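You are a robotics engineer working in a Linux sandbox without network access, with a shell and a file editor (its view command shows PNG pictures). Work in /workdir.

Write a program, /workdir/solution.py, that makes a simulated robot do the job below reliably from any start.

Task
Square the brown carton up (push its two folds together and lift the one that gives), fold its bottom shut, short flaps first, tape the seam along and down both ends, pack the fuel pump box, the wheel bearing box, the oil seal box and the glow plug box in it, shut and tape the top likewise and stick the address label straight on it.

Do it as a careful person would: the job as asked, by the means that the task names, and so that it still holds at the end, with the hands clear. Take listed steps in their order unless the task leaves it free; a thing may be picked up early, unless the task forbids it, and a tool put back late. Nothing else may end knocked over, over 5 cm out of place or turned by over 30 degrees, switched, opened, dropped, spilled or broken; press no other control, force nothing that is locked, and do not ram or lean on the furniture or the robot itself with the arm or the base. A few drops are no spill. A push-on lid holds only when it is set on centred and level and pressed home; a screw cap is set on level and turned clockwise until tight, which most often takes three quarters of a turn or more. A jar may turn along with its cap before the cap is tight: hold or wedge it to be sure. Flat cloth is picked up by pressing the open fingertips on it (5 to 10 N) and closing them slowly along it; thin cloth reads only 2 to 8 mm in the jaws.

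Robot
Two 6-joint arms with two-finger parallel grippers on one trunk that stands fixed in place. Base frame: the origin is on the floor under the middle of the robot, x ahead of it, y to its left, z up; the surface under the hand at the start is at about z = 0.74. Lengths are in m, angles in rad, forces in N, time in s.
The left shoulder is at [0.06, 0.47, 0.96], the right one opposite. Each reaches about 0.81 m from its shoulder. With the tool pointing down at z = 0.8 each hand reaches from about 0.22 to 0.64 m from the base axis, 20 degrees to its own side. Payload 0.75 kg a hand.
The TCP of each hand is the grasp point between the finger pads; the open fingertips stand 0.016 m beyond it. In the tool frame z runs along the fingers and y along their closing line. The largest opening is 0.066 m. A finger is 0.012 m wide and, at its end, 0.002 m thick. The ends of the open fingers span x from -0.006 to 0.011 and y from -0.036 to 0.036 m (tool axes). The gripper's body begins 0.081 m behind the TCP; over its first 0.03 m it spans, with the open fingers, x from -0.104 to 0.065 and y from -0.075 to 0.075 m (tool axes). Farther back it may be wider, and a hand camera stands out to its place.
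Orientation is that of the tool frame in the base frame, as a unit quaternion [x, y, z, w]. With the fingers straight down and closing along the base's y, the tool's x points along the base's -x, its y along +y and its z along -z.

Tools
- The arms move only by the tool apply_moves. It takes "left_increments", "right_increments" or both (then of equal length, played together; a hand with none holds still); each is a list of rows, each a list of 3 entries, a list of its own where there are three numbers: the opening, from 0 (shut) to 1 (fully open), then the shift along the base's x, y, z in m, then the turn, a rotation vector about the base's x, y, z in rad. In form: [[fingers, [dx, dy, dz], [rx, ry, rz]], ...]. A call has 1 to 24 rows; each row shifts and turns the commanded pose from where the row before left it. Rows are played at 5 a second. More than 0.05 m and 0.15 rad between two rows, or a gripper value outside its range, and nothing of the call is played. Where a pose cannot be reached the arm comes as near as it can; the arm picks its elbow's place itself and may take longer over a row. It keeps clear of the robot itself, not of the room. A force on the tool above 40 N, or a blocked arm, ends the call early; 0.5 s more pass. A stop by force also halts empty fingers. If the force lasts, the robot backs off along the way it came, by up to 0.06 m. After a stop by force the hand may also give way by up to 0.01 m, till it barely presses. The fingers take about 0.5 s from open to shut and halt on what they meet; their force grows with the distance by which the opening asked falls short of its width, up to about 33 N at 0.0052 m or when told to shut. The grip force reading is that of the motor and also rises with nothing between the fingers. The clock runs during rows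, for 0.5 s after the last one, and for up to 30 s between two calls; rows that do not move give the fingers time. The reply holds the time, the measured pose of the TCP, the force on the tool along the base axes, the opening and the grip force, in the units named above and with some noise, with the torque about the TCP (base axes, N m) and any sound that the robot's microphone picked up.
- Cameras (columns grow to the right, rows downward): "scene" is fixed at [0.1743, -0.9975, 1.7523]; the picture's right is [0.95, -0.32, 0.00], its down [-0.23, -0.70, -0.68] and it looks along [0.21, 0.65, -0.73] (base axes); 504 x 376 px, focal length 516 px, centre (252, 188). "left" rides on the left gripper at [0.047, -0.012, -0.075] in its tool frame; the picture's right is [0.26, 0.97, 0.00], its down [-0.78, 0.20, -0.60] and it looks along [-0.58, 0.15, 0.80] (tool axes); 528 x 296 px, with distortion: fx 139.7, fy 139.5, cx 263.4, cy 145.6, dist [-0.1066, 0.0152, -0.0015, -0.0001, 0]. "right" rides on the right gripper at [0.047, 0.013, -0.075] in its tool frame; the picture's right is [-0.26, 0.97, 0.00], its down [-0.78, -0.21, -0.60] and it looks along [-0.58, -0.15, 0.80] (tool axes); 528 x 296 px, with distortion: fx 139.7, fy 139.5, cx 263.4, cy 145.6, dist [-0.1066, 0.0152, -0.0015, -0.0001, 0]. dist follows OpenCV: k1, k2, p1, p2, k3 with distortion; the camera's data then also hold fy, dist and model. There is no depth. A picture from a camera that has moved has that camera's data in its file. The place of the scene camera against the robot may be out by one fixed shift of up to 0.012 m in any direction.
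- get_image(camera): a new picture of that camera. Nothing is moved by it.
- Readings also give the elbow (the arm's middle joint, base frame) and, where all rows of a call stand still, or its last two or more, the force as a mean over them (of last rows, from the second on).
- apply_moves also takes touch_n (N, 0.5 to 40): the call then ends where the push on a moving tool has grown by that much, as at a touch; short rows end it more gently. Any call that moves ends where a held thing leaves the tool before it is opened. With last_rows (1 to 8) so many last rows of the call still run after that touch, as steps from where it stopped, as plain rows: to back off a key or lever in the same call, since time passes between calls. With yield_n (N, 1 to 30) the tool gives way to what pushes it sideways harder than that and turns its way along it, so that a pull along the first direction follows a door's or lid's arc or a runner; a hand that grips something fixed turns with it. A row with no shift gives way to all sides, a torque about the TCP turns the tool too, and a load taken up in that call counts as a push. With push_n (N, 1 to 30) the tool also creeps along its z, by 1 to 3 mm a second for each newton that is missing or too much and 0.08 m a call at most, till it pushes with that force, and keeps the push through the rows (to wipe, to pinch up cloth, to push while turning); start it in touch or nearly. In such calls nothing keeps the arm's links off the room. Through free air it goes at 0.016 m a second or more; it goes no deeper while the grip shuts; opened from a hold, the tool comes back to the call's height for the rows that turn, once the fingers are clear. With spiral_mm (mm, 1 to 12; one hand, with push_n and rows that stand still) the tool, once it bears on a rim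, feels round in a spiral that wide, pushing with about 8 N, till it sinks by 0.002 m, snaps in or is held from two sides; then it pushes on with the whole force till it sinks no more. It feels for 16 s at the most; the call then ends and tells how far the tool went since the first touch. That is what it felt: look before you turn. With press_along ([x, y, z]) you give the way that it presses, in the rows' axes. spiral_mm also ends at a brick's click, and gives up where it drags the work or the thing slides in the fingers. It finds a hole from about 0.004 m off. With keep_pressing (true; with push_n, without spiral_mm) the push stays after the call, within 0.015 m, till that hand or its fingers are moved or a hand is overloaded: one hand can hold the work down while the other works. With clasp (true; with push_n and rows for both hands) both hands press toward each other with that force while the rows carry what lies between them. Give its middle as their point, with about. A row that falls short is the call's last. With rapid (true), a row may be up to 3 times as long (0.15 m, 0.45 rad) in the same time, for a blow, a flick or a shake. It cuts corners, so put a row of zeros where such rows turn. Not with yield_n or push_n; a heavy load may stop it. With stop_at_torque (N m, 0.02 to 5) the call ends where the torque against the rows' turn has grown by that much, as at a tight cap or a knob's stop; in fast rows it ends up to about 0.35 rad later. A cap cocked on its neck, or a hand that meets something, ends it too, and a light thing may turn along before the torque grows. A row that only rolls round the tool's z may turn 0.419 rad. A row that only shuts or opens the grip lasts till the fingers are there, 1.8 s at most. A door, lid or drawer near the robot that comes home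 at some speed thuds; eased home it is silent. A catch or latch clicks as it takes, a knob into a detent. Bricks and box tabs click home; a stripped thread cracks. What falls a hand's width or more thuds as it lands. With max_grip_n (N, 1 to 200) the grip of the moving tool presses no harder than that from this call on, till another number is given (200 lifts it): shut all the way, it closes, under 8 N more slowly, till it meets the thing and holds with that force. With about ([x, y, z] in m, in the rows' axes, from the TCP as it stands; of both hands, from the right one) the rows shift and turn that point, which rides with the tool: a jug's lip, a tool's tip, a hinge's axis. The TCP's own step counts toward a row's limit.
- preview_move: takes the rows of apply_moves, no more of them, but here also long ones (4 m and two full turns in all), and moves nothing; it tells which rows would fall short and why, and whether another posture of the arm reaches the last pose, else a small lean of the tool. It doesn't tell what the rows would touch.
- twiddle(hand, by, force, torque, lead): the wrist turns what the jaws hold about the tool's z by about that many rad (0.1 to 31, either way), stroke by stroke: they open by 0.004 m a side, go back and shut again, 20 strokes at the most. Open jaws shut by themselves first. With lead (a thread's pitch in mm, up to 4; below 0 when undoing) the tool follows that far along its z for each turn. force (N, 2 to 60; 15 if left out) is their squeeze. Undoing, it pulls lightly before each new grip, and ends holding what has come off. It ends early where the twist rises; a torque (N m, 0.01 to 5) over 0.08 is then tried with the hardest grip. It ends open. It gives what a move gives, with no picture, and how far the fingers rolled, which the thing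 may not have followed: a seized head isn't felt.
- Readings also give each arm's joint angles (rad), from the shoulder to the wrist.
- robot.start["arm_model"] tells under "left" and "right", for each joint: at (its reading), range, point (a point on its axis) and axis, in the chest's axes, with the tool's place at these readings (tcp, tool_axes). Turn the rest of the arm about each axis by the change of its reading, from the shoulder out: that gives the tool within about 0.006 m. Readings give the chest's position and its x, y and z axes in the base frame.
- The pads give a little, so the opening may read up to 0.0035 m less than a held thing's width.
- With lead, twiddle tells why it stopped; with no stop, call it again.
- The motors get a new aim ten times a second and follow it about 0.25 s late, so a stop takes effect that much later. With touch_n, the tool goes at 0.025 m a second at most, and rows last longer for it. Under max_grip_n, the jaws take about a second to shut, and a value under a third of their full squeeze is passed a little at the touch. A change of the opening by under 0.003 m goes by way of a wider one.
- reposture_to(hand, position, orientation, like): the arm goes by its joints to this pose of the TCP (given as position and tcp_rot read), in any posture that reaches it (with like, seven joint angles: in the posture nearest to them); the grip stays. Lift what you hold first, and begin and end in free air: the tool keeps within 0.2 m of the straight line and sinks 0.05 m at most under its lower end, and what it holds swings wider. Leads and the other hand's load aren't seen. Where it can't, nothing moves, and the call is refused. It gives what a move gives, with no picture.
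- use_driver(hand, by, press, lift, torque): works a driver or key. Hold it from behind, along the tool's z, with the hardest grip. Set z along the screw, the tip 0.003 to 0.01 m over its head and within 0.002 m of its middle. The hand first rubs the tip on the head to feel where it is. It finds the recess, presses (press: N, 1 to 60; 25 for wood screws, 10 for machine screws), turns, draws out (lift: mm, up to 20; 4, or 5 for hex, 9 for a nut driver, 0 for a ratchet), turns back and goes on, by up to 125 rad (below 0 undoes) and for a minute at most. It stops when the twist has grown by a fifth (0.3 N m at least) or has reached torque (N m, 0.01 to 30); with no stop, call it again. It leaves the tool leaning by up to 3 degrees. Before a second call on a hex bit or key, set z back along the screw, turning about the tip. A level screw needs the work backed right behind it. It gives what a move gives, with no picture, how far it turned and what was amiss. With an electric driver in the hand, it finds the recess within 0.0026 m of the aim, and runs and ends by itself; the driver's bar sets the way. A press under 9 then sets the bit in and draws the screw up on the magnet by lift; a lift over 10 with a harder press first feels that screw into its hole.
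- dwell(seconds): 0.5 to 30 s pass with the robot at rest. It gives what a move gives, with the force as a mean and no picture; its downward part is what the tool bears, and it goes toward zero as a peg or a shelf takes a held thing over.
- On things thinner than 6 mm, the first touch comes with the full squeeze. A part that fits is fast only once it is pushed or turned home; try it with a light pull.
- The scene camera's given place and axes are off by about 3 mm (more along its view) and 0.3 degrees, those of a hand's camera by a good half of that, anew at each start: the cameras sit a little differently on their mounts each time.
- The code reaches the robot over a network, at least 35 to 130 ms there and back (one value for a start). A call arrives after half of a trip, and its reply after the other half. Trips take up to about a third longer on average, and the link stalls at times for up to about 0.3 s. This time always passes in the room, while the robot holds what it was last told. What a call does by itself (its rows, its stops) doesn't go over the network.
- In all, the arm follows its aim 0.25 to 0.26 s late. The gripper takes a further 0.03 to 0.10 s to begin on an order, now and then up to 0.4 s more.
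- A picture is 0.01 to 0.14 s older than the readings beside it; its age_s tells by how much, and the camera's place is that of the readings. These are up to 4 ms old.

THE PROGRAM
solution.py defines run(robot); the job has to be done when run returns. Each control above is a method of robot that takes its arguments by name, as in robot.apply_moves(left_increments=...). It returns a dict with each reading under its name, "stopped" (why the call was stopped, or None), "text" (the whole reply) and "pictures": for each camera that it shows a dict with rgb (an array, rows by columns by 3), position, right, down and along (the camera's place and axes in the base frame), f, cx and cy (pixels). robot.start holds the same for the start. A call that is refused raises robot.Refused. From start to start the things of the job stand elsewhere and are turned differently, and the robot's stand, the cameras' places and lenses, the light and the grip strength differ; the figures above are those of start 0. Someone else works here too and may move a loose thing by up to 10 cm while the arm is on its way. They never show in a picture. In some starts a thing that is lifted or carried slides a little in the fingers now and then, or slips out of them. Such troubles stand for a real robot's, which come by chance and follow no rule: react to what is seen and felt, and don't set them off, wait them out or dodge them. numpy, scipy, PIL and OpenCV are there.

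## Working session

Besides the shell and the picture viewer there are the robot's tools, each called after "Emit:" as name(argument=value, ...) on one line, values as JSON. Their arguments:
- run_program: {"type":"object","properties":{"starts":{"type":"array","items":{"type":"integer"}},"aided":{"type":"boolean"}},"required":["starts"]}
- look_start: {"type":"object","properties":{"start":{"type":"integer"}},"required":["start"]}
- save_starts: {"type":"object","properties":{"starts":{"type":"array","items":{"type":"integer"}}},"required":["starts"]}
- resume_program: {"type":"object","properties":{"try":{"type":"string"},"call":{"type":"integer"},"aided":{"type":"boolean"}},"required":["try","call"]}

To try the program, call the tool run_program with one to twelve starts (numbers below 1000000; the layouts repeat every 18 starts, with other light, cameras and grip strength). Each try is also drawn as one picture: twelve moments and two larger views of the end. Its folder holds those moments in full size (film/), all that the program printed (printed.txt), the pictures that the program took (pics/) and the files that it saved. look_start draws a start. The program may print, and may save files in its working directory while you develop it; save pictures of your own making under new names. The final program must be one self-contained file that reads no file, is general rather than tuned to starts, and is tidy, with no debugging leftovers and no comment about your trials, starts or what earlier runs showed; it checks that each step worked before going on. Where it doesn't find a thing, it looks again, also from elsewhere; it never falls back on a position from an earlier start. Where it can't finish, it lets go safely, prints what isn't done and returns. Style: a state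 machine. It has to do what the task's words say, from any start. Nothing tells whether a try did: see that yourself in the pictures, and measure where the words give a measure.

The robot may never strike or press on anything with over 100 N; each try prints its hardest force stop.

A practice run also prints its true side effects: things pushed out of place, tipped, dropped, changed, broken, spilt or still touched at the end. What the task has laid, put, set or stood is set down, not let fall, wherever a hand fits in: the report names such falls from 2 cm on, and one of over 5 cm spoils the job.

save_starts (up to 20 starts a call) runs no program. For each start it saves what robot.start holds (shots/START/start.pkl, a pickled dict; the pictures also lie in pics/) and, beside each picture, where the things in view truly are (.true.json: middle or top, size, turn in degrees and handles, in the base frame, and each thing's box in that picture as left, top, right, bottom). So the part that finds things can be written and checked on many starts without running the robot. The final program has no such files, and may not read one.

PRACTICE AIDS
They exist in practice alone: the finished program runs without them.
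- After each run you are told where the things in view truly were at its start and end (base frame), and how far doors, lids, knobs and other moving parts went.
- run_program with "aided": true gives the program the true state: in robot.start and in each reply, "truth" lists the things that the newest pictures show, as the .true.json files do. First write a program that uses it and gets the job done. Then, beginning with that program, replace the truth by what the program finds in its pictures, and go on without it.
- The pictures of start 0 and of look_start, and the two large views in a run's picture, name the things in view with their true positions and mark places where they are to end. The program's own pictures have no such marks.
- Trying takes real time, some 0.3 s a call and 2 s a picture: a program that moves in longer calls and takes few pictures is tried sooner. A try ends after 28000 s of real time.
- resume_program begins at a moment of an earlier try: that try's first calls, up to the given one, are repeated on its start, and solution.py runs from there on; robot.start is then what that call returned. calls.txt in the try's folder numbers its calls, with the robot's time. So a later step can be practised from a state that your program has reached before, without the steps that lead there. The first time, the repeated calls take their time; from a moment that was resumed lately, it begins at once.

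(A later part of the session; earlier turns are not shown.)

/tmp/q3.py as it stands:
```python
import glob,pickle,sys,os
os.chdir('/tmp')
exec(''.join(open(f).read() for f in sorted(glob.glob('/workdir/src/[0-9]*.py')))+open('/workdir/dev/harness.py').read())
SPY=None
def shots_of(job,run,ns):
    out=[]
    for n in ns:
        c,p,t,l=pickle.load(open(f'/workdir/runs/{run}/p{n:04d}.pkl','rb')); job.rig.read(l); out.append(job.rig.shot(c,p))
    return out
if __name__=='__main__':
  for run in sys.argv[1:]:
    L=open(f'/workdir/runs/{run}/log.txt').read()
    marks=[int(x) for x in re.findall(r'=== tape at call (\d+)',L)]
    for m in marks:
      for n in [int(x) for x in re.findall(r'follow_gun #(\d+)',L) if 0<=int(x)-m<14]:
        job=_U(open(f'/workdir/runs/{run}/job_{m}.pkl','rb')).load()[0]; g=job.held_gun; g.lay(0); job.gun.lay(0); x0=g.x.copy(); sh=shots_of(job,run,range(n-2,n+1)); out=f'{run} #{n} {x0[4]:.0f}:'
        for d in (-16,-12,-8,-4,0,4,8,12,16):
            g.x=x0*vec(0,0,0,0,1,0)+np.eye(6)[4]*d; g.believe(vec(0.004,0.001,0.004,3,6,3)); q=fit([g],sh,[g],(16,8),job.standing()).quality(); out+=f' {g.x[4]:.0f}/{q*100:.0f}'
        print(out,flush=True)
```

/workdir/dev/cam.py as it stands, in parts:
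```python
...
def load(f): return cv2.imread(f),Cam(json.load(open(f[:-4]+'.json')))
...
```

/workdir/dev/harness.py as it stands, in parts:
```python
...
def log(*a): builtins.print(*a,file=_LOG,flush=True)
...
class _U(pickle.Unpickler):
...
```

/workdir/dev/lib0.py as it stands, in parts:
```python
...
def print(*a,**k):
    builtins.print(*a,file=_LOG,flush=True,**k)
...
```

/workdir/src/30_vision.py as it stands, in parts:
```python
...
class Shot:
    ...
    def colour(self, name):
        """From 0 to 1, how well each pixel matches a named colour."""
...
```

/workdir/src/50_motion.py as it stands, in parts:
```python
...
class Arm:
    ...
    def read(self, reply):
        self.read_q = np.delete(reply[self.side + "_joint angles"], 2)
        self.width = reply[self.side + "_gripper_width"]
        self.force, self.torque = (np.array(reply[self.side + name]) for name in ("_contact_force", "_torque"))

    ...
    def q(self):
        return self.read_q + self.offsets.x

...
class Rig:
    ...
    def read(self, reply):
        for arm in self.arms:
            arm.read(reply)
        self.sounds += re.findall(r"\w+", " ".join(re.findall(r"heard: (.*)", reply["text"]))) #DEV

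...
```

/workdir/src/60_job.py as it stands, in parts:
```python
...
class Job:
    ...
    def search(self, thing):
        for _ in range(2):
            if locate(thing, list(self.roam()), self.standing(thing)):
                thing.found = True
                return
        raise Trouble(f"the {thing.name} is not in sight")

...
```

```bash
cd /workdir; sed -n 1,460p src/40_things.py | grep -n "^class \|^def \|    def " ; sed -n '/^class Carton/,/^class /p' src/40_things.py; sed -n '/^def locate/,$p' src/40_things.py
```

```text
12:def block_faces(frame, size):
18:def block_edges(frame, size):
25:def distance_to(blocks):
29:    def distance(points):
36:def outline(corners):
40:def circle(centre, radius, count=14):
44:def patch(width, depth, centre=(0, 0), count=4):
50:def border(width, depth, centre=(0, 0), count=5):
56:class Thing(Unknown):
63:    def __init__(self, name):
67:    def footing(self):
70:    def frame(self):
73:    def put(self, frame):
76:    def blocks(self):
79:    def edges(self):
82:    def faces(self):
85:    def likeness(self, shots, others):
94:class Box(Thing):
95:    def __init__(self, name):
99:    def lay(self, size):
107:    def ways_to_lie(self):
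111:    def top(self):
114:    def grips(self, tilts, rolls, offsets=(0,)):
119:    def lifting_grips(self):
123:class FlatCarton(Thing):
129:    def edges(self):
135:    def faces(self):
139:class Feeder(Thing):
147:    def edges(self):
153:class Label(Thing):
159:    def edges(self):
163:class HeldLabel(Label):
167:    def __init__(self, arm):
171:    def slip(self):
175:    def footing(self):
180:class Leaflet(Thing):
189:    def edges(self):
192:    def faces(self):
197:class Gun(Thing):
210:    def __init__(self):
214:    def lay(self, side):
224:    def ways_to_lie(self):
227:    def frame(self):
230:    def spine(self):
235:    def rims(self):
239:    def edges(self):
244:    def faces(self):
250:class HeldGun(Gun):
254:    def __init__(self, arm, slant):
258:    def hold(self):
262:    def frame(self):
265:    def rims(self):
276:class Carton(Unknown):
283:    def __init__(self, base, corner):
287:    def anchor(self):
294:    def frame(self):
297:    def put(self, frame):
301:    def flaps(self):
304:    def walls(self):
313:    def flap_point(self, wall, reach=FLAP, along=0.0, angle=None, end=UPPER):
320:    def near(self, wall, inward, height, along=0.0):
325:    def faces(self):
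335:    def edges(self):
342:    def blocks(self):
349:def screened(shots, grid, things):
356:def top_view(shots, colour, grid, unseen):
363:def white_balance(shots):
371:def bench_edge(shots):
379:def sightings(thing, shots, others, centre, radius, cell=0.004):
405:def locate(thing, shots, others=(), centre=(0.5, -0.15), radius=0.62):
422:def locate_fallen(thing, shots, others, tops):
435:def calibrate(rig, things, shots):
class Carton(Unknown):
    """The carton as four hinged walls with eight flaps.

    Its x runs along the LEFT wall toward the NEAR one, its z toward the UPPER flaps.
    Numbers: a shift and a turn of its frame, the angle between LEFT and FAR, the flaps' angles."""
    name, floor = "carton", np.inf

    def __init__(self, base, corner):
        super().__init__(np.r_[np.zeros(6), corner, np.zeros(8)])
        self.base, self.hanging = base, True

    def anchor(self):
        """What its shift and turn refer to: the rim of the flap by which it hangs, else its middle."""
        if not self.hanging:
            return np.eye(4)
        hinge = heading(self.x[6]) * WIDTH / 2 + Y * CARD / 2 + Z * HINGES[RIGHT]
        return pose(hinge, spin(X * rad(self.flaps[UPPER, RIGHT]))) @ pose(Z * FLAP)

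    def frame(self):
        return self.base @ pose(self.x[:3], spin(rad(self.x[3:6]))) @ inv(self.anchor())

    def put(self, frame):
        self.base, self.x[:6] = frame @ self.anchor(), 0

    @property
    def flaps(self):
        return self.x[7:].reshape(2, 4)

    def walls(self):
        """For each wall its middle, its direction, its outward normal and its length."""
        frame, slant = self.frame(), heading(self.x[6])
        along = np.array([X, slant, -X, -slant]) @ axes(frame).T
        out = np.cross(along, frame[:3, 2])
        lengths = vec(LENGTH, WIDTH, LENGTH, WIDTH)
        middles = place(frame) + np.roll(along * lengths[:, None], 1, 0) / 2 + out * CARD / 2
        return middles, along, out, lengths

    def flap_point(self, wall, reach=FLAP, along=0.0, angle=None, end=UPPER):
        middles, directions, out, _ = self.walls()
        up = self.frame()[:3, 2] * (1 - 2 * end)
        angle = rad(self.flaps[end, wall] if angle is None else angle)
        return (middles[wall] + directions[wall] * along + up * HINGES[wall]
                + (up * np.cos(angle) - out[wall] * np.sin(angle)) * reach)

    def near(self, wall, inward, height, along=0.0):
        """A point given from the middle of an UPPER flap's hinge."""
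        _, directions, out, _ = self.walls()
        return self.flap_point(wall, 0) - out[wall] * inward + Z * height + directions[wall] * along

    def faces(self):
        middles, along, out, lengths = self.walls()
        up, angles = self.frame()[:3, 2], rad(self.flaps)[..., None]
        full, narrow = along * (lengths[:, None] + CARD), along * (lengths[:, None] - 0.004)
        faces = [np.stack([middles - full / 2 - np.outer(HINGES, up), full, np.outer(HINGES, up) * 2], 1)]
        for end, way in enumerate((up, -up)):
            reach = (way * np.cos(angles[end]) - out * np.sin(angles[end])) * FLAP
            faces.append(np.stack([middles - narrow / 2 + np.outer(HINGES, way), narrow, reach], 1))
        return np.concatenate(faces)

    def edges(self):
        """Four wall corners, then for each flap its hinge, its two sides and its rim."""
        corner, a, b = self.faces().swapaxes(0, 1)
        sides = [(corner, corner + a), (corner, corner + b), (corner + a, corner + a + b), (corner + b, corner + a + b)]
        sides = np.array(sides).transpose(2, 0, 1, 3)
        return np.concatenate([sides[:4, 1], sides[4:].reshape(-1, 2, 3)])

    def blocks(self):
        corner, a, b = self.faces().swapaxes(0, 1)
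        frames = [pose(c + (p + q) / 2, np.column_stack([unit(p), unit(q), unit(np.cross(p, q))]))
                  for c, p, q in zip(corner, a, b)]
        return [(frame, vec(norm(p), norm(q), 0.008)) for frame, p, q in zip(frames, a, b)]


def screened(shots, grid, things):
    """For each picture, the points of a grid that the carton hides."""
    faces = [thing.faces() for thing in things if isinstance(thing, Carton)]
    return np.array([hidden(place(shot.frame()), grid.reshape(-1, 3), faces[0]).reshape(grid.shape[:-1]) if faces
                     else np.zeros(grid.shape[:-1], bool) for shot in shots])


def top_view(shots, colour, grid, unseen):
    """How much of a colour the pictures show at each point of a grid."""
    values, seen = np.array([shot.look_at(shot.colour(colour), grid) for shot in shots], np.float32).swapaxes(0, 1)
    seen *= ~unseen
    return ((values * seen).sum(0) + 0.05) / (seen.sum(0) + 0.2)


def white_balance(shots):
    """Gains that give the bench its usual colour in the pictures of one camera."""
    grid = level(patch(0.4, 0.7, (0.52, -0.25), 30), BENCH)[None]
    colours = np.vstack([values[seen] for values, seen in (shot.look_at(shot.smooth, grid) for shot in shots)]) + 1
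    darker = colours[colours.sum(1) <= np.median(colours.sum(1))]
    return np.clip(WOOD / np.median(darker / darker[:, 1:2], 0), 0.7, 1.4)


def bench_edge(shots):
    """The x of the bench's near edge."""
    x, y = np.meshgrid(np.arange(0.12, 0.4, 0.003), np.linspace(-0.5, 0.15, 60))
    grid = np.dstack([x, y, np.full_like(x, BENCH)])
    values, seen = np.array([shot.look_at(shot.colour("brown"), grid) for shot in shots], float).swapaxes(0, 1)
    return x[0, np.argmax(np.cumsum(((0.45 - values) * seen).sum((0, 1))))]


def sightings(thing, shots, others, centre, radius, cell=0.004):
    """For each turn of a thing, the place where its colours suit best, the best first."""
    steps = np.arange(-radius - 0.25, radius + 0.25, cell)
    x, y = np.meshgrid(centre[0] + steps[(centre[0] + steps > 0.05) & (centre[0] + steps < 1.0)], centre[1] + steps)
    unseen = screened(shots, np.dstack([x, y, np.full_like(x, thing.floor + thing.probes[0][1])]), others)
    views = [top_view(shots, colour, np.dstack([x, y, np.full_like(x, thing.floor + height)]), unseen)
             for colour, height, _, _ in thing.probes]
    allowed = (np.hypot(x - centre[0], y - centre[1]) < radius) & (x > 0.2) & (x < 0.92)
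    neighbours = [other for other in others if abs(other.floor - thing.floor) < 0.01]
    for frame, size in (block for other in neighbours for block in other.blocks()):
        local = apply(inv(frame), np.dstack([x, y, x]))
        allowed &= (np.abs(local[..., :2]) > size[:2] / 2 + min(thing.parts[0][1][:2]) * 0.4).any(2)
    found = []
    for turn in np.arange(0, thing.symmetry, 6.0):
        match = 0
        for view, (_, _, points, weight) in zip(views, thing.probes):
            cells = np.rint(points @ yawed(turn)[:2, :2].T / cell).astype(int)
            half = np.abs(cells).max()
            kernel = np.zeros((2 * half + 1,) * 2, np.float32)
            np.add.at(kernel, (cells[:, 1] + half, cells[:, 0] + half), weight / len(cells))
            match = match + cv2.filter2D(view, -1, kernel, borderType=cv2.BORDER_REPLICATE)
        best = np.argmax(np.where(allowed, match, -9))
        found.append((float(match.flat[best]), vec(x.flat[best], y.flat[best], turn)))
    return sorted(found, key=lambda sighting: -sighting[0])


def locate(thing, shots, others=(), centre=(0.5, -0.15), radius=0.62):
    """Finds a thing by its colours and lays it on its edges. Tells whether it was found."""
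    before, small, starts, trials = thing.x.copy(), isinstance(thing, Box), [], []
    for match, x in sightings(thing, shots, others, centre, radius):
        apart = all(abs(wrap(x[2] - other[2], thing.symmetry)) > (20 if small else 100) for other, _ in starts)
        if match > 0.25 and apart and len(starts) < 5:
            starts.append((x, 1.0))
    for x, doubt in starts + ([(before, 0.4)] if thing.found else []):
        thing.x = x.copy()
        thing.believe(vec(0.01, 0.01, 8 if small else 4) * doubt)
        quality = fit([thing], shots, [thing], (16, 8) if small else (10,), others).quality()
        trials.append((quality * thing.likeness(shots, others) ** 0.25, thing.x.copy()))
    thing.quality, x = max(trials, key=first, default=(0, before))
    thing.x = x if thing.quality > 0.33 else before
    return thing.quality > 0.33


def locate_fallen(thing, shots, others, tops):
    """Finds a thing on whichever side it has come to lie, on the bench or on a top (its middle and its radius)."""
    trials = []
    for way, (middle, radius) in product(thing.ways_to_lie(), [(vec(0.5, -0.15, BENCH), 0.62), *tops]):
        thing.lay(way)
        thing.floor = middle[2]
        locate(thing, shots, others, middle, radius)
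        trials.append((thing.quality * (norm(thing.x[:2] - middle[:2]) < radius), way, thing.floor, thing.x.copy()))
    thing.quality, way, thing.floor, thing.x = max(trials, key=first)
    thing.lay(way)
    return thing.quality > 0.33


def calibrate(rig, things, shots):
    """Finds the things, and with them the errors of the joints' readings and of the cameras' mounts."""
    for camera, gains in rig.gains.items():
        gains[:] = white_balance([shot for shot in shots if (shot.side or "scene") == camera])
    log('   gains',*[fm(g,2) for g in rig.gains.values()]) #DEV
    carton, scene = things[0], [shot for shot in shots if not shot.side]
    hands = [shot for shot in shots if shot.side]
    carton.found = locate(carton, scene) or locate(carton, hands)
    if not carton.found:
        raise Trouble("the flat carton is not in sight")
    carton.believe(vec(0.012, 0.012, 1))
    for arm in rig.arms:
        fit([carton], [shot for shot in hands if shot.side == arm.side], [carton, arm.offsets], (26, 12))
    plays, offsets = [shot.play for shot in hands], [arm.offsets for arm in rig.arms]
    fit([carton], hands, [carton, *offsets], (14,))
    fit([carton], scene, [rig.mounts["scene"]], (14,))
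    for thing in things[1:]:
        thing.found = locate(thing, shots, [other for other in things if other.found and other is not thing])
    known = [thing for thing in things if thing.found]
    for thing in known:
        thing.believe(vec(0.02, 0.02, 5))
    fit(known, shots, [*known, *offsets], (8,))
    for _ in range(3):
        fit(known, shots, [*known, *offsets, *plays, *rig.mounts.values()], ())


def locate(thing, shots, others=(), centre=(0.5, -0.15), radius=0.62):
    """Finds a thing by its colours and lays it on its edges. Tells whether it was found."""
    before, small, starts, trials = thing.x.copy(), isinstance(thing, Box), [], []
    for match, x in sightings(thing, shots, others, centre, radius):
        apart = all(abs(wrap(x[2] - other[2], thing.symmetry)) > (20 if small else 100) for other, _ in starts)
        if match > 0.25 and apart and len(starts) < 5:
            starts.append((x, 1.0))
    for x, doubt in starts + ([(before, 0.4)] if thing.found else []):
        thing.x = x.copy()
        thing.believe(vec(0.01, 0.01, 8 if small else 4) * doubt)
        quality = fit([thing], shots, [thing], (16, 8) if small else (10,), others).quality()
        trials.append((quality * thing.likeness(shots, others) ** 0.25, thing.x.copy()))
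    thing.quality, x = max(trials, key=first, default=(0, before))
    thing.x = x if thing.quality > 0.33 else before
    return thing.quality > 0.33


def locate_fallen(thing, shots, others, tops):
    """Finds a thing on whichever side it has come to lie, on the bench or on a top (its middle and its radius)."""
    trials = []
    for way, (middle, radius) in product(thing.ways_to_lie(), [(vec(0.5, -0.15, BENCH), 0.62), *tops]):
        thing.lay(way)
        thing.floor = middle[2]
        locate(thing, shots, others, middle, radius)
        trials.append((thing.quality * (norm(thing.x[:2] - middle[:2]) < radius), way, thing.floor, thing.x.copy()))
    thing.quality, way, thing.floor, thing.x = max(trials, key=first)
    thing.lay(way)
    return thing.quality > 0.33


def calibrate(rig, things, shots):
    """Finds the things, and with them the errors of the joints' readings and of the cameras' mounts."""
    for camera, gains in rig.gains.items():
        gains[:] = white_balance([shot for shot in shots if (shot.side or "scene") == camera])
    log('   gains',*[fm(g,2) for g in rig.gains.values()]) #DEV
    carton, scene = things[0], [shot for shot in shots if not shot.side]
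    hands = [shot for shot in shots if shot.side]
    carton.found = locate(carton, scene) or locate(carton, hands)
    if not carton.found:
        raise Trouble("the flat carton is not in sight")
    carton.believe(vec(0.012, 0.012, 1))
    for arm in rig.arms:
        fit([carton], [shot for shot in hands if shot.side == arm.side], [carton, arm.offsets], (26, 12))
    plays, offsets = [shot.play for shot in hands], [arm.offsets for arm in rig.arms]
    fit([carton], hands, [carton, *offsets], (14,))
    fit([carton], scene, [rig.mounts["scene"]], (14,))
    for thing in things[1:]:
        thing.found = locate(thing, shots, [other for other in things if other.found and other is not thing])
    known = [thing for thing in things if thing.found]
    for thing in known:
        thing.believe(vec(0.02, 0.02, 5))
    fit(known, shots, [*known, *offsets], (8,))
    for _ in range(3):
        fit(known, shots, [*known, *offsets, *plays, *rig.mounts.values()], ())
```

```bash
cd /workdir; cat dev/x12.py; ls runs/110_start116 | head -80 | tr '\n' ' '; echo; grep -v '^ *wide' runs/110_start116/log.txt | cut -c1-200 | head -70
```

```text
def run(robot):
    light(); good=Job.follow_gun
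    def bad(s): s.held_gun.x=vec(0,0,0,0,29,0); Job.follow_gun=good
    Job.follow_gun=bad
    steps(robot,stop=('turn_over',),limit=14)
calls.pkl calls.txt f0315.pkl f0349.pkl f0403.pkl f0437.pkl f0471.pkl f0505.pkl film film.png job_294.pkl job_308.pkl job_318.pkl job_349.pkl job_373.pkl job_403.pkl job_406.pkl job_437.pkl job_440.pkl job_471.pkl job_474.pkl job_505.pkl job_508.pkl log.txt p0307.pkl p0308.pkl p0311.pkl p0314.pkl p0315.pkl p0316.pkl p0317.pkl p0318.pkl p0334.pkl p0336.pkl p0338.pkl p0341.pkl p0343.pkl p0345.pkl p0347.pkl p0349.pkl p0371.pkl p0372.pkl p0373.pkl p0388.pkl p0390.pkl p0392.pkl p0395.pkl p0397.pkl p0399.pkl p0401.pkl p0403.pkl p0404.pkl p0405.pkl p0406.pkl p0422.pkl p0424.pkl p0426.pkl p0429.pkl p0431.pkl p0433.pkl p0435.pkl p0437.pkl p0438.pkl p0439.pkl p0440.pkl p0456.pkl p0458.pkl p0460.pkl p0463.pkl p0465.pkl p0467.pkl p0469.pkl p0471.pkl p0472.pkl p0473.pkl p0474.pkl p0490.pkl p0492.pkl p0494.pkl p0497.pkl 
=== put_gun_back at call 294 t=404 cpu=1
  again #308 tape gun moved 9 q0.63 at(572,-464)11 err(1,2,0)
=== check_tape at call 308 t=424 cpu=3
  follow #315 o(325,-93,866) az158 w(-0.02,0.13,0.99) th89 U(52,88,62,88) L(1,1,1,-1) | q0.23 e(65,-104,0) r(8,0,-7) th-3 U(38,2,28,2)
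   tape .......................#......###..#.....####.##.................
TROUBLE check_tape there is no tape on the seam
 #315 l (358,272,1029) e(-2,2,-1) r(-0,1,0) F(0,-1,-0) w0.0 lee0.92
 #315 r (263,-126,963) e(2,1,-0) r(0,-0,-0) F(2,2,1) w65.7 lee0.91
   TRUTH trouble #318 o(320,-82,866) az167 w(-0.00,0.00,1.00) th89 U(52,88,62,88) L(1,1,1,-1)
=== recover at call 318 t=444 cpu=5
  follow #349 no truth
  follow #349 no truth
   carton [90. 90. 90. 90.] 0.22 o(404,-183,866) az165 w(0.00,0.00,1.00) th85 U(89,84,88,85) L(0,0,0,0)
  follow #349 no truth
  follow #349 no truth
   carton [50. 80. 50. 80.] 0.21 o(401,-185,866) az167 w(0.00,0.00,1.00) th86 U(78,78,43,83) L(0,0,0,0)
  follow #349 no truth
  follow #349 no truth
   carton [50. 80. 50. 80.] 0.21 o(403,-184,866) az165 w(0.00,0.00,1.00) th86 U(88,83,68,71) L(0,0,0,0)
   FALLEN tape gun True 0.59 0 (571,-463,740) 10 TRUE [0.571, -0.466, 0.769] 11.0 tilt 0
=== fold_long at call 349 t=483 cpu=28
   down? left the first long flap (13,1,32)
TROUBLE fold_long the first long flap does not go down
 #370 l (351,-167,958) e(13,1,32) r(-3,-1,2) F(-0,6,38) w0.0 lee0.27
 #370 r (386,-205,1130) e(1,-1,-1) r(-0,0,-0) F(-4,-1,-2) w65.7 lee0.05
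   TRUTH trouble #373 o(302,-103,866) az166 w(0.00,0.00,1.00) th89 U(90,90,65,90) L(-1,1,3,-1)
=== recover at call 373 t=537 cpu=29
  follow #403 no truth
  follow #403 no truth
   carton [88.72288563 84.26979959 88.14985863 85.06886066] 0.26 o(432,-130,866) az165 w(0.00,0.00,1.00) th88 U(72,90,52,85) L(0,0,0,0)
  follow #403 no truth
  follow #403 no truth
   carton [50. 80. 50. 80.] 0.27 o(431,-130,866) az165 w(0.00,0.00,1.00) th88 U(54,89,46,84) L(0,0,0,0)
  follow #403 no truth
  follow #403 no truth
   carton [50. 80. 50. 80.] 0.23 o(464,-131,866) az170 w(0.00,0.00,1.00) th87 U(51,91,51,81) L(0,0,0,0)
   FALLEN tape gun True 0.55 0 (571,-463,740) 11 TRUE [0.571, -0.466, 0.769] 11.0 tilt 0
=== fold_long at call 403 t=577 cpu=54
TROUBLE fold_long the right arm does not reach [ 0.41 -0.13  1.12]
 #403 l (359,270,1030) e(-1,-0,0) r(-0,-0,-0) F(3,-1,1) w66.0 lee0.93
 #403 r (300,-620,1031) e(0,0,1) r(-0,0,-0) F(2,-1,0) w65.7 lee0.92
   TRUTH trouble #406 o(304,-100,866) az167 w(0.00,-0.00,1.00) th88 U(53,88,53,88) L(1,1,3,-1)
=== recover at call 406 t=577 cpu=54
  follow #437 no truth
  follow #437 no truth
   carton [54.30010615 88.93982278 45.76548056 83.54396663] 0.26 o(435,-130,866) az166 w(0.00,0.00,1.00) th88 U(50,90,57,85) L(0,0,0,0)
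  follow #437 no truth
  follow #437 no truth
   carton [50.         80.         45.76548056 80.        ] 0.26 o(435,-130,866) az166 w(0.00,0.00,1.00) th88 U(50,91,57,86) L(0,0,0,0)
  follow #437 no truth
  follow #437 no truth
   carton [50. 80. 50. 80.] 0.26 o(434,-130,866) az166 w(0.00,0.00,1.00) th87 U(51,90,56,86) L(0,0,0,0)
   FALLEN tape gun True 0.63 0 (571,-463,740) 10 TRUE [0.571, -0.466, 0.769] 11.0 tilt 0
=== fold_long at call 437 t=639 cpu=76
TROUBLE fold_long the right arm does not reach [ 0.42 -0.13  1.12]
 #437 l (359,269,1030) e(-1,-1,0) r(-0,0,0) F(1,0,0) w66.0 lee0.93
 #437 r (301,-619,1030) e(1,1,0) r(-0,0,0) F(2,-1,2) w65.7 lee0.92
   TRUTH trouble #440 o(304,-100,866) az167 w(0.00,-0.00,1.00) th88 U(53,88,53,88) L(1,1,3,-1)
=== recover at call 440 t=639 cpu=76
  follow #471 no truth
  follow #471 no truth
   carton [50.62404159 90.06920248 56.34083649 85.83309549] 0.31 o(408,-124,866) az166 w(0.00,0.00,1.00) th90 U(48,92,52,78) L(0,0,0,0)
  follow #471 no truth
  follow #471 no truth
   carton [50. 80. 50. 80.] 0.31 o(408,-124,866) az166 w(0.00,0.00,1.00) th90 U(48,93,52,78) L(0,0,0,0)
  follow #471 no truth
  follow #471 no truth
   carton [50. 80. 50. 80.] 0.31 o(407,-123,866) az166 w(0.00,0.00,1.00) th91 U(48,88,52,104) L(0,0,0,0)
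   FALLEN tape gun True 0.59 0 (570,-463,740) 10 TRUE [0.571, -0.466, 0.769] 11.0 tilt 0
=== fold_long at call 471 t=696 cpu=99
```

```bash
cd /workdir; sed -n 56,137p src/40_things.py; cat > /tmp/r1.py <<'E'
exec(open('/tmp/q3.py').read().split("if __name__")[0])
run='110_start116'
job=_U(open(f'/workdir/runs/{run}/job_318.pkl','rb')).load()[0]
sh=shots_of(job,run,[334,336,338,341,343,345,347,349])
rows=[]
for s in sh:
    im=cv2.resize(s.rgb,(400,250)); t=cv2.resize((s.colour('tan')*255).astype(np.uint8),(400,250))
    rows.append(np.hstack([im,np.dstack([t]*3)]))
cv2.imwrite('/workdir/v/r1.png',np.vstack([np.hstack(rows[i:i+2]) for i in range(0,8,2)])[...,::-1])
E
python3 /tmp/r1.py
```

```text
class Thing(Unknown):
    """Something that stands on a level surface: its numbers are x, y and its turn.

    parts: middle and size of the blocks that cover it.
    probes: colour, height, points and weight of the spots by which it is recognised."""
    symmetry, parts, probes = 360, (), ()

    def __init__(self, name):
        super().__init__(np.zeros(3))
        self.name, self.floor, self.found = name, BENCH, False

    def footing(self):
        return pose((*self.x[:2], self.floor), yawed(self.x[2]))

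    def frame(self):
        return self.footing()

    def put(self, frame):
        self.x = vec(*place(frame)[:2], azimuth(frame[:3, 0]))

    def blocks(self):
        return [(self.frame() @ pose(centre), vec(*size)) for centre, size in self.parts]

    def edges(self):
        return np.concatenate([block_edges(*block) for block in self.blocks()])

    def faces(self):
        return np.concatenate([block_faces(*block) for block in self.blocks()])

    def likeness(self, shots, others):
        """From 0 to 1, how well the colours suit its present place."""
        match = 0
        for colour, height, points, weight in self.probes:
            points = apply(self.footing(), level(points, height))[None]
            match += weight * top_view(shots, colour, points, screened(shots, points, others)).mean()
        return np.clip(match, 0, 1)


class Box(Thing):
    def __init__(self, name):
        super().__init__(name)
        self.lay(BOXES[name][1])

    def lay(self, size):
        """Sets the face on which it lies: its size along x, across the grip and upward."""
        colour = BOXES[self.name][0]
        self.size, self.parts = vec(*size), [((0, 0, size[2] / 2), size)]
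        self.symmetry = 90 if size[0] == size[1] else 180
        self.probes = [(colour, size[2] * 0.7, patch(*size[:2]), 1.3),
                       (colour, size[2] * 0.7, border(size[0] + 0.024, size[1] + 0.024), -1.0)]

    def ways_to_lie(self):
        long, wide, high = BOXES[self.name][1]
        return [(long, wide, high), (high, wide, long)] + [(long, high, wide)] * (long > wide > high)

    def top(self):
        return self.floor + self.size[2]

    def grips(self, tilts, rolls, offsets=(0,)):
        """Frames of a hand that holds it across, in its own axes."""
        return [tip_at(heading(turn) * offset + Z * (self.size[2] - BITE), leaning(turn, tilt, roll))
                for tilt, turn, roll, offset in product(tilts, range(0, 360, self.symmetry), rolls, offsets)]

    def lifting_grips(self):
        return self.grips((0, 15, 30, 40), (0, 180), (0, 0.016, -0.016) if self.size[0] > 0.05 else [0])


class FlatCarton(Thing):
    """x runs from the fold of the upper short wall to the other fold, y toward the top flaps."""
    parts = [((0, 0, 0.0045), (0.367, 0.2516, 0.009))]
    probes = [("tan", 0.008, np.vstack([patch(0.33, 0.2), border(0.35, 0.23, count=8)]), 1.0),
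              ("tan", 0.008, border(0.4, 0.28, count=8), -1.0)]

    def edges(self):
        top = outline(np.array([(-0.1835, -0.1258, 0.0065), (0.184, -0.1258, 0.014),
                                (0.184, 0.1258, 0.014), (-0.1835, 0.1258, 0.0065)]))
        slots = [[(x, k * 0.052, 0.01), (x, k * 0.123, 0.01)] for x in (-0.0375, -0.0313) for k in (1, -1)]
        return apply(self.frame(), np.concatenate([top, top * FLAT, slots]))

    def faces(self):
        return block_faces(self.frame() @ pose(Z * 0.003), vec(0.367, 0.25, 0.006))
```

View /workdir/v/r1.png

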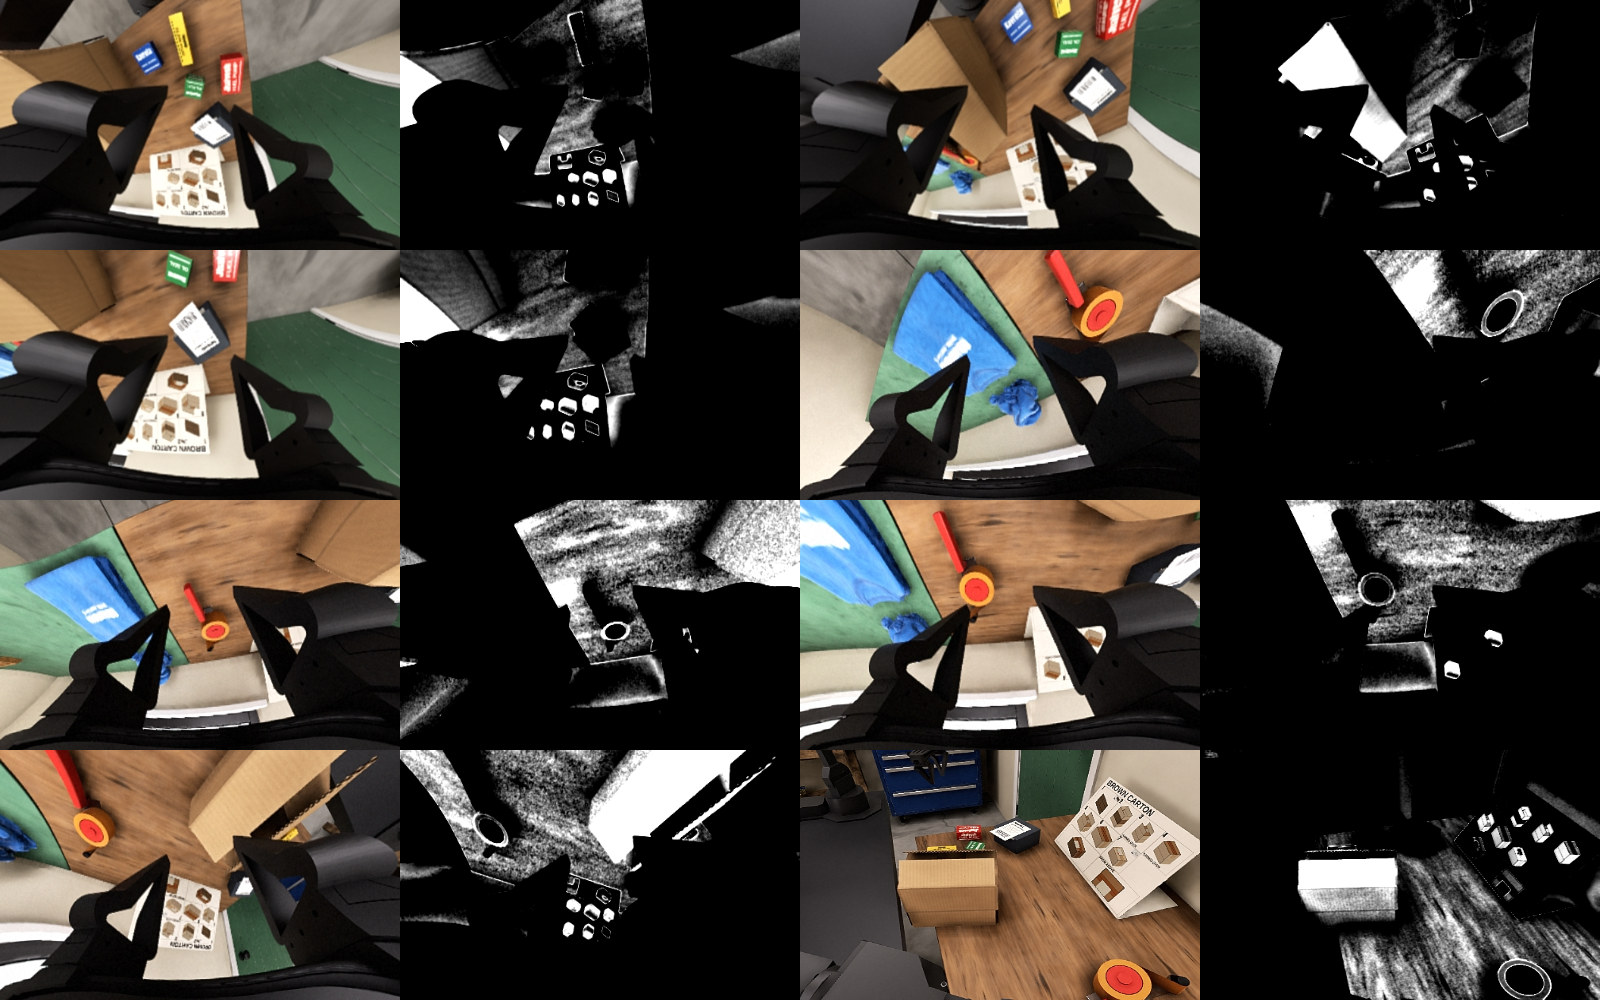

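```bash
cd /workdir; cat > /tmp/r2.py <<'E'
import glob,re,collections,numpy as np
D=collections.defaultdict(list)
for f in sorted(glob.glob('/workdir/runs/*/log.txt')):
    r=f.split('/')[-2]
    if int(r[:3])<70: continue
    st=None
    for l in open(f):
        m=re.match(r'=== (\w+)',l)
        if m: st=m.group(1)
        m=re.search(r'follow #(\d+) .*\| q([\d.]+) e\(([-\d]+),([-\d]+),([-\d]+)\)',l)
        if m: D[st].append((float(m.group(2)),np.hypot(int(m.group(3)),int(m.group(4))),r,m.group(1)))
for st,v in D.items():
    good=sorted(x for x in v if x[1]<8); bad=sorted(x for x in v if x[1]>=8)
    print(st,len(v),'good min',[x[0] for x in good[:6]],'med',good[len(good)//2][0] if good else None,'| bad',[(x[0],int(x[1])) for x in bad][:8])
E
python3 /tmp/r2.py; grep -h "^   carton" runs/*/log.txt | sed 's/.*\] //' | cut -c1-4 | sort | uniq -c | tr '\n' ' '
```

```text
turn_over 33 good min [0.51, 0.52, 0.52, 0.52, 0.52, 0.52] med 0.55 | bad []
None 12 good min [0.42, 0.42, 0.44, 0.45, 0.45, 0.46] med 0.49 | bad []
pack 239 good min [0.43, 0.43, 0.43, 0.44, 0.44, 0.44] med 0.51 | bad [(0.39, 29), (0.43, 8), (0.43, 8), (0.45, 8), (0.45, 9), (0.46, 9), (0.47, 8), (0.47, 8)]
fold_short 132 good min [0.51, 0.51, 0.53, 0.53, 0.53, 0.54] med 0.57 | bad [(0.52, 8), (0.54, 8), (0.57, 8)]
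fold_long 66 good min [0.53, 0.53, 0.54, 0.54, 0.54, 0.54] med 0.57 | bad []
shut 66 good min [0.4, 0.4, 0.41, 0.41, 0.41, 0.41] med 0.46 | bad [(0.27, 34)]
check_tape 64 good min [0.37, 0.37, 0.38, 0.38, 0.39, 0.39] med 0.41 | bad [(0.19, 96), (0.22, 146), (0.23, 122), (0.38, 8), (0.4, 8)]
check_label 23 good min [0.38, 0.38, 0.39, 0.39, 0.39, 0.39] med 0.41 | bad []
square_up 78 good min [0.46, 0.47, 0.47, 0.47, 0.48, 0.48] med 0.52 | bad [(0.48, 8)]
stand_up 117 good min [0.47, 0.47, 0.48, 0.48, 0.48, 0.48] med 0.5 | bad [(0.49, 8), (0.5, 8)]
spread 64 good min [0.48, 0.48, 0.48, 0.48, 0.49, 0.49] med 0.52 | bad [(0.34, 33), (0.57, 8), (0.58, 8)]
lay_label 22 good min [0.39, 0.39, 0.4, 0.4, 0.4, 0.4] med 0.42 | bad []
recover 10 good min [0.49, 0.49, 0.49, 0.49, 0.49, 0.49] med 0.49 | bad []
      2 0.21       1 0.22       1 0.23       4 0.26       1 0.27       3 0.28       3 0.31       1 0.38       6 0.39       2 0.40       2 0.43       8 0.45      18 0.46       2 0.47      11 0.49      11 0.50       2 0.51      20 0.52      10 0.53       2 0.54       2 0.58 
```

```bash
cd /workdir; cat src/50_motion.py
```

```text
# ---------------------------------------------------------------- moving

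STIFFNESS = vec(115, 240, 240, 75, 150, 30)          # N m / rad
FRICTION = rad(vec(0.27, 0.62, 0.45, 0.22, 0.25, 0.25))
UNBORNE = (4.9, 4.0, 3.0)                            # weight that sags elbow, wrist and tool
STAND = (pose((-0.11, 0, 0.6)), vec(0.56, 1.4, 0.47))


class Arm:
    """One arm, in true coordinates: its readings corrected by the calibration."""

    def __init__(self, rig, side):
        self.rig, self.side = rig, side
        self.offsets = Unknown(np.zeros(6), rad(vec(1.2, 0.6, 0.6, 2.5, 1.8, 1.8)))
        self.trend, self.trim, self.friction = np.zeros(6), np.zeros(6), FRICTION
        self.grip = 1.0
        self.short = False                           # a move has fallen short, so the command is not known
        self.cargo = np.zeros((0, 4))                # balls that cover what is held, tool axes
        self.loads = {}                              # name: (force on the hand, point in tool axes)

    def read(self, reply):
        self.read_q = np.delete(reply[self.side + "_joint angles"], 2)
        self.width = reply[self.side + "_gripper_width"]
        self.force, self.torque = (np.array(reply[self.side + name]) for name in ("_contact_force", "_torque"))

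    def rest(self):
        """Takes the place where the arm is as its aim."""
        self.aim_q, self.command = self.q, forward(self.side, self.read_q)
        self.loads.pop("press", None)

    @property
    def q(self):
        return self.read_q + self.offsets.x

    @property
    def frame(self):
        return forward(self.side, self.q)

    @property
    def aim(self):
        return forward(self.side, self.aim_q)

    def lag(self, direction):
        """How far the hand stays behind its aim."""
        return (place(self.aim) - place(self.frame)) @ direction

    def astray(self):
        shift, swing = difference(self.frame, self.aim)
        return norm(shift) > 0.025 or norm(swing) > 0.12

    def take(self, points, radius):
        """Notes that the hand now carries something that balls round these points cover."""
        self.cargo = np.column_stack([apply(inv(self.frame), points), np.full(len(points), radius)])

    def release(self, opening):
        self.cargo, self.loads = self.cargo[:0], {}
        self.fingers(opening)

    def balls(self, q, width=None):
        held = np.column_stack([apply(forward(self.side, q), self.cargo[:, :3]), self.cargo[:, 3]])
        return np.vstack([body(self.side, q, self.width if width is None else width), held])

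    def order(self, q):
        """The command under which the soft joints come to rest at these angles."""
        self.trend = np.clip(self.trend + (q - self.aim_q) / rad(0.25), -1, 1)
        self.aim_q = q
        tool, points, lines = chain(self.side, q)
        forces = [(-Z * weight, point, joints)
                  for weight, point, joints in zip(UNBORNE, (points[2], points[3], place(tool)), (2, 3, 6))]
        forces += [(force, apply(tool, point), 6) for force, point in self.loads.values()]
        torque = sum((lines * np.cross(point - points, force)).sum(1) * (np.arange(6) < joints)
                     for force, point, joints in forces)
        return forward(self.side, q - self.offsets.x - torque / STIFFNESS + self.friction * self.trend + self.trim)

    def move(self, *frames, speed=0.1):
        self.rig.move({self: frames}, speed)

    def shift(self, shift, speed=0.1):
        self.move(shifted(self.aim, shift), speed=speed)

    def fingers(self, opening):
        self.grip = opening
        self.rig.play({self: [self.aim_q] * 2})

    def squeeze(self, force):
        """Limits the grip's force from now on."""
        self.rig.call([self], self.rig.robot.apply_moves, max_grip_n=force,
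                      **{self.side + "_increments": [[self.grip, [0, 0, 0], [0, 0, 0]]] * 3})

    def settle(self, along=None, tolerance=0.0012):
        """Trims the command till the arm is where it is meant to be, or so along one free direction."""
        force = self.force
        for _ in range(4):
            shift, swing = difference(self.frame, self.aim)
            if along is not None:
                shift, swing = along * (shift @ along), np.zeros(3)
            if norm(shift) < tolerance and norm(swing) < 0.015 or norm(self.force - force) > 15 or self.short:
                return
            _, points, lines = chain(self.side, self.q)
            rates = np.vstack([np.cross(lines, place(self.frame) - points).T, lines.T * 0.1])
            error = np.linalg.solve(rates.T @ rates + 1e-4 * np.eye(6), rates.T @ np.r_[shift, swing * 0.1])
            error = np.clip(0.85 * error, -0.02, 0.02)
            self.trend = np.where(error * self.trend < -rad(0.12), -self.trend * 0.6, self.trend)
            friction = np.clip(self.friction + 0.4 * error * self.trend, 0.5 * FRICTION, 1.6 * FRICTION)
            self.trim += error - (friction - self.friction) * self.trend
            self.friction = friction
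            self.rig.play({self: [self.aim_q]})

    def feel(self, direction, limit, force=4.0, step=0.003):
        """Steps on till something pushes back; tells whether it did."""
        self.shift(direction * step)
        free, lag = min(-self.force @ direction, 3.0), self.lag(direction)
        for _ in range(int(limit / step)):
            if -self.force @ direction > free + force or self.lag(direction) > lag + 0.012:
                return True
            self.shift(direction * step)
        return False

    def touch(self, direction, limit, what, force=4.0):
        if not self.feel(direction, limit, force):
            raise Trouble(f"the {self.side} hand did not meet {what}")

    def straddle(self, frame, height, what):
        """Lowers the open fingers round something; if one lands on its top, tries a little to either side."""
        for aside in (0, 0.003, -0.003):
            self.move(raised(frame, height) @ pose(Y * aside))
            self.settle()
            self.move(frame @ pose(Y * aside), speed=0.05)
            log('   straddle',what,aside,'%.1f'%(self.lag(-Z)*1000)) #DEV
            if self.lag(-Z) < 0.008 or self.short:
                self.settle()
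                return
        raise Trouble(f"the {self.side} hand does not get round {what}")

    def press(self, force, point=None, aim=None):
        """From now on the hand pushes with this force where it is aimed, with its fingertips or another point."""
        self.rig.send({self: self.pressing(force, point, aim)})

    def pressing(self, force, point=None, aim=None):
        """The commands that build up a push."""
        before, tips = self.loads.get("press", (np.zeros(3), Z * FINGERTIP))
        goal = self.aim_q if aim is None else posture_near(self.side, aim, self.aim_q)
        frames = []
        for push, q in list(zip(np.linspace(before, -force, 4), np.linspace(self.aim_q, goal, 4)))[1:]:
            self.loads["press"] = (push, tips if point is None else point)
            frames.append(self.order(q))
        return frames

    def let_up(self, shift):
        """Ends a push and moves away."""
        if "press" in self.loads:
            self.press(np.zeros(3))
            del self.loads["press"]
        self.shift(shift)

    def check_down(self, what):
        """Checks that a push has brought the hand as low as it was aimed."""
        log('   down?',self.side,what,mm(place(self.frame)-place(self.aim))) #DEV
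        if self.lag(-Z) > 0.014:
            raise Trouble(f"{what} does not go down")

    def back_off(self):
        """Draws the hand back from wherever a step has left it. It keeps hold only of what it carries."""
        self.loads.pop("press", None)
        self.trim, self.short = np.zeros(6), False
        self.rig.play({self: [self.q]})
        if not len(self.cargo) or self.width < 0.0006:
            self.release(min(self.width / OPENING + 0.25, 1.0))
        back = Z * 0.03 if len(self.cargo) else -self.aim[:3, 2] * 0.03 + Z * 0.01
        for shift in (back, back, Z * 0.04):
            with suppress(Trouble):
                self.shift(shift, speed=0.06)
        self.reposture(self.aim_q)

    def posture_for(self, frames, wrist=0):
        """The best posture in which to begin straight moves through the frames, and its merit.

        wrist: the side to which the wrist has to bend, if that matters; a load keeps it on its side."""
        wrist = wrist or self.aim_q[4] * len(self.cargo)

        def merit(q):
            flip = q[4] * self.aim_q[4] < 0
            room = leeway_along(self.side, q, frames[1:]) if q[4] * wrist >= 0 else -1
            return room if room < LEEWAY else 1 + min(room, 0.3) - 0.01 * np.abs(q - self.aim_q).sum() - 0.05 * flip

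        return max(((q, merit(q)) for q in postures(self.side, frames[0])), key=lambda c: c[1], default=(None, -1))

    def gap_to_stand(self, frame):
        """As the robot reckons it, from its own readings."""
        balls = body(self.side, posture_near(self.side, frame, self.aim_q) - self.offsets.x, self.grip * OPENING)
        return (distance_to([STAND])(balls[:, :3]) - balls[:, 3]).min()

    def choose(self, plans):
        """Of several lists of frames, the one that the arm reaches best with room round its hand."""
        gaps = self.surroundings()

        def merit(frames):
            q, merit = self.posture_for(frames)
            if merit < 1:
                return merit - 9
            gap = min(gaps(posture_near(self.side, frame, q))[0][:BULK].min() for frame in frames)
            return merit + 20 * min(gap, 0.02)

        return max(plans, key=merit)

    def ease(self, thing, width):
        """A function that rates, up to 1, how well the hand can come down to a frame at a thing.

        slack: how far what is round the hand's body may give way."""
        gaps = self.surroundings(thing)

        def rating(frame, slack=0.0):
            found = [postures(self.side, step)[:1] for step in (frame, raised(frame, 0.07))]
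            free = min(leeway(q[0]) if q and q[0][4] > 0 else 0.0 for q in found) / 0.3
            if free < 0.2:
                return 0.0
            gap = gaps(found[0][0], width)[0]
            return min(free, (gap[:BULK].min() + slack) / 0.025, gap[BULK:].min() / 0.008, 1.0)

        return rating

    def travel(self, *frames, wrist=0):
        """Goes round all obstacles to the first frame, ready to pass through the others."""
        goal, merit = self.posture_for(frames, wrist)
        if merit < LEEWAY:
            raise Trouble(f"the {self.side} arm does not reach {place(frames[0]).round(2)}")
        self.trim, self.friction = np.zeros(6), FRICTION
        if self.short:
            self.reposture(self.aim_q)
        pace = 0.6 if len(self.cargo) else 1.0
        for q in self.route(self.aim_q, goal):
            shift = norm(place(forward(self.side, q)) - place(self.aim))
            count = int(max(shift / 0.035, np.abs(q - self.aim_q).max() / 0.11) / pace) + 2
            line = np.linspace(self.aim_q, q, count)
            while len(line) > 1:
                bent = np.abs(line[:, 4]) > 0.13                 # a straight wrist is passed by the joints
                if bent[0] and bent[1]:
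                    count = np.cumprod(bent).sum()
                    self.rig.play({self: line[1:count]})
                else:
                    count = min(np.cumprod(~bent[1:]).sum() + 2, 10, len(line))
                    self.reposture(line[count - 1])
                line = line[count - 1:]

    def reposture(self, q):
        self.command, self.short = self.order(q), False
        self.rig.call([self], self.rig.robot.reposture_to, hand=self.side, position=place(self.command).tolist(),
                      orientation=Rotation.from_matrix(axes(self.command)).as_quat().tolist(),
                      like=np.insert(q - self.offsets.x, 2, 0).tolist())

    def surroundings(self, *ignored):
        """A function that gives, for a posture, the gap round each ball of the arm."""
        distance = distance_to([STAND] + self.rig.obstacles(*ignored))
        other = self.rig.left if self is self.rig.right else self.rig.right
        theirs = other.balls(other.q)

        def gaps(q, width=None):
            places, radii = np.hsplit(self.balls(q, width), [3])
            arm = (norm(places[:, None] - theirs[:, :3], axis=2) - theirs[:, 3]).min(1) - 0.01
            return np.min([distance(places), arm, places[:, 2] - BENCH], 0) - radii[:, 0], places

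        return gaps

    def route(self, start, goal, margin=0.035):
        """Postures between which straight moves of the joints keep clear of everything."""
        gaps = self.surroundings()
        ends = [gaps(start), gaps(goal)]

        def clear(q):
            gap, places = gaps(q)
            needed = np.min([np.minimum(g.min() + 0.2 * norm(places - p, axis=1), g + 0.02) for g, p in ends], 0)
            return (gap > np.minimum(needed, margin) - 0.004).all()

        def joined(a, b):
            line = np.linspace(a, b, int((np.abs(b - a) * vec(50, 50, 40, 15, 20, 12)).max()) + 3)
            return all(clear(q) for q in line[np.argsort(np.arange(len(line)) % 6, kind="stable")])

        def length(*path):
            return norm(np.diff(path, axis=0) * vec(3, 3, 2, 1, 1, 0.6), axis=1).sum()

        if joined(start, goal):
            return [goal]
        random, pools = np.random.default_rng(0), ([start], [goal])
        for spread in (0.15, 0.25, 0.35, 0.5, 0.7, 0.9):
            for pool, a, b in zip(pools, (start, goal), (goal, start)):
                for _ in range(40):
                    q = a + (b - a) * random.random() ** 2 * 0.7
                    q += (random.normal(size=6) * vec(0.7, 0.7, 0.7, 1, 1, 1) - vec(0, 0.6, 0.3, 0, 0, 0)) * spread
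                    if leeway(q) > 0.13 and q[4] * a[4] > 0 and joined(a, q):
                        pool.append(q)
            pairs = sorted(((a, b) for a in pools[0] for b in pools[1]), key=lambda p: length(start, *p, goal))
            for a, b in pairs[:100] + pairs[100::len(pairs) // 150 + 1]:
                if joined(a, b):
                    return [q for q in (a, b) if q is not start and q is not goal] + [goal]
        if margin > 0.02:
            return self.route(start, goal, margin - 0.01)
        raise Trouble(f"no free way for the {self.side} arm")


class Rig:
    """The robot: two arms and three cameras."""

    def __init__(self, robot, obstacles):
        self.robot, self.obstacles = robot, obstacles
        self.left, self.right = self.arms = Arm(self, "left"), Arm(self, "right")
        self.mounts = {"scene": Unknown(np.zeros(6), vec(0.007, 0.007, 0.008, 0.005, 0.005, 0.005)),
                       "left": Unknown(np.zeros(6), vec(0.0012, 0.0012, 0.002, 0.003, 0.003, 0.003)),
                       "right": Unknown(np.zeros(6), vec(0.0012, 0.0012, 0.002, 0.003, 0.003, 0.003))}
        self.gains = {camera: np.ones(3) for camera in self.mounts}
        self.sounds = [] #DEV
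        self.read(robot.start)
        for arm in self.arms:
            arm.rest()

    def read(self, reply):
        for arm in self.arms:
            arm.read(reply)
        self.sounds += re.findall(r"\w+", " ".join(re.findall(r"heard: (.*)", reply["text"]))) #DEV

    def shot(self, camera, picture=None):
        picture = picture or self.robot.get_image(camera=camera)["pictures"][camera]
        balls = np.vstack([body(arm.side, arm.q, arm.width) for arm in self.arms])
        return Shot(picture, self.mounts[camera], self.gains[camera], balls, getattr(self, camera, None))

    def move(self, paths, speed=0.1):
        """Straight moves through frames; the hands pass their frames in step."""
        joints = {arm: [arm.aim_q] for arm in paths}
        for frames in zip(*paths.values()):
            lasts = [forward(arm.side, joints[arm][-1]) for arm in paths]
            count = max(len(between(a, b, speed / 5, min(speed, 0.12))) for a, b in zip(lasts, frames))
            for arm, last, frame in zip(paths, lasts, frames):
                shift, swing = difference(last, frame)
                for share in np.arange(1, count + 1) / count:
                    step = pose(place(last) + shift * share, spin(swing * share) @ axes(last))
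                    q = posture_near(arm.side, step, joints[arm][-1])
                    if q is None or (q < LIMITS[0]).any() or (q > LIMITS[1]).any():
                        raise Trouble(f"the {arm.side} arm does not reach {place(step).round(2)}")
                    joints[arm].append(q)
        self.play({arm: line[1:] for arm, line in joints.items()})

    def play(self, joints):
        self.send({arm: [arm.order(q) for q in line] for arm, line in joints.items()})

    def send(self, commands):
        rows = {arm.side + "_increments": [] for arm in commands}
        for frames in zip(*commands.values()):
            steps = [difference(arm.command, frame) for arm, frame in zip(commands, frames)]
            count = int(max(max(norm(shift) / 0.049, norm(swing) / 0.148) for shift, swing in steps)) + 1
            for arm, frame, (shift, swing), line in zip(commands, frames, steps, rows.values()):
                line += [[float(arm.grip), (shift / count).tolist(), (swing / count).tolist()]] * count
                arm.command = frame
        for start in range(0, len(line), 24):
            self.call(commands, self.robot.apply_moves, **{name: line[start:start + 24] for name, line in rows.items()})

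    def call(self, arms, control, **arguments):
        """Gives the robot an order that moves some arms, and checks that it was carried out in full."""
        try:
            reply = control(**arguments)
            self.read(reply)
            for arm in arms:
                arm.short |= f"{arm.side} hand out of reach" in reply["text"]
            fault = reply["stopped"] or any(arm.short and arm.astray() for arm in arms) and "out of reach"
        except self.robot.Refused as refusal:
            fault = f"refused: {refusal}"
        if fault:
            for arm in arms:
                arm.rest()
            raise Trouble(f"a move was cut short ({fault})")
```

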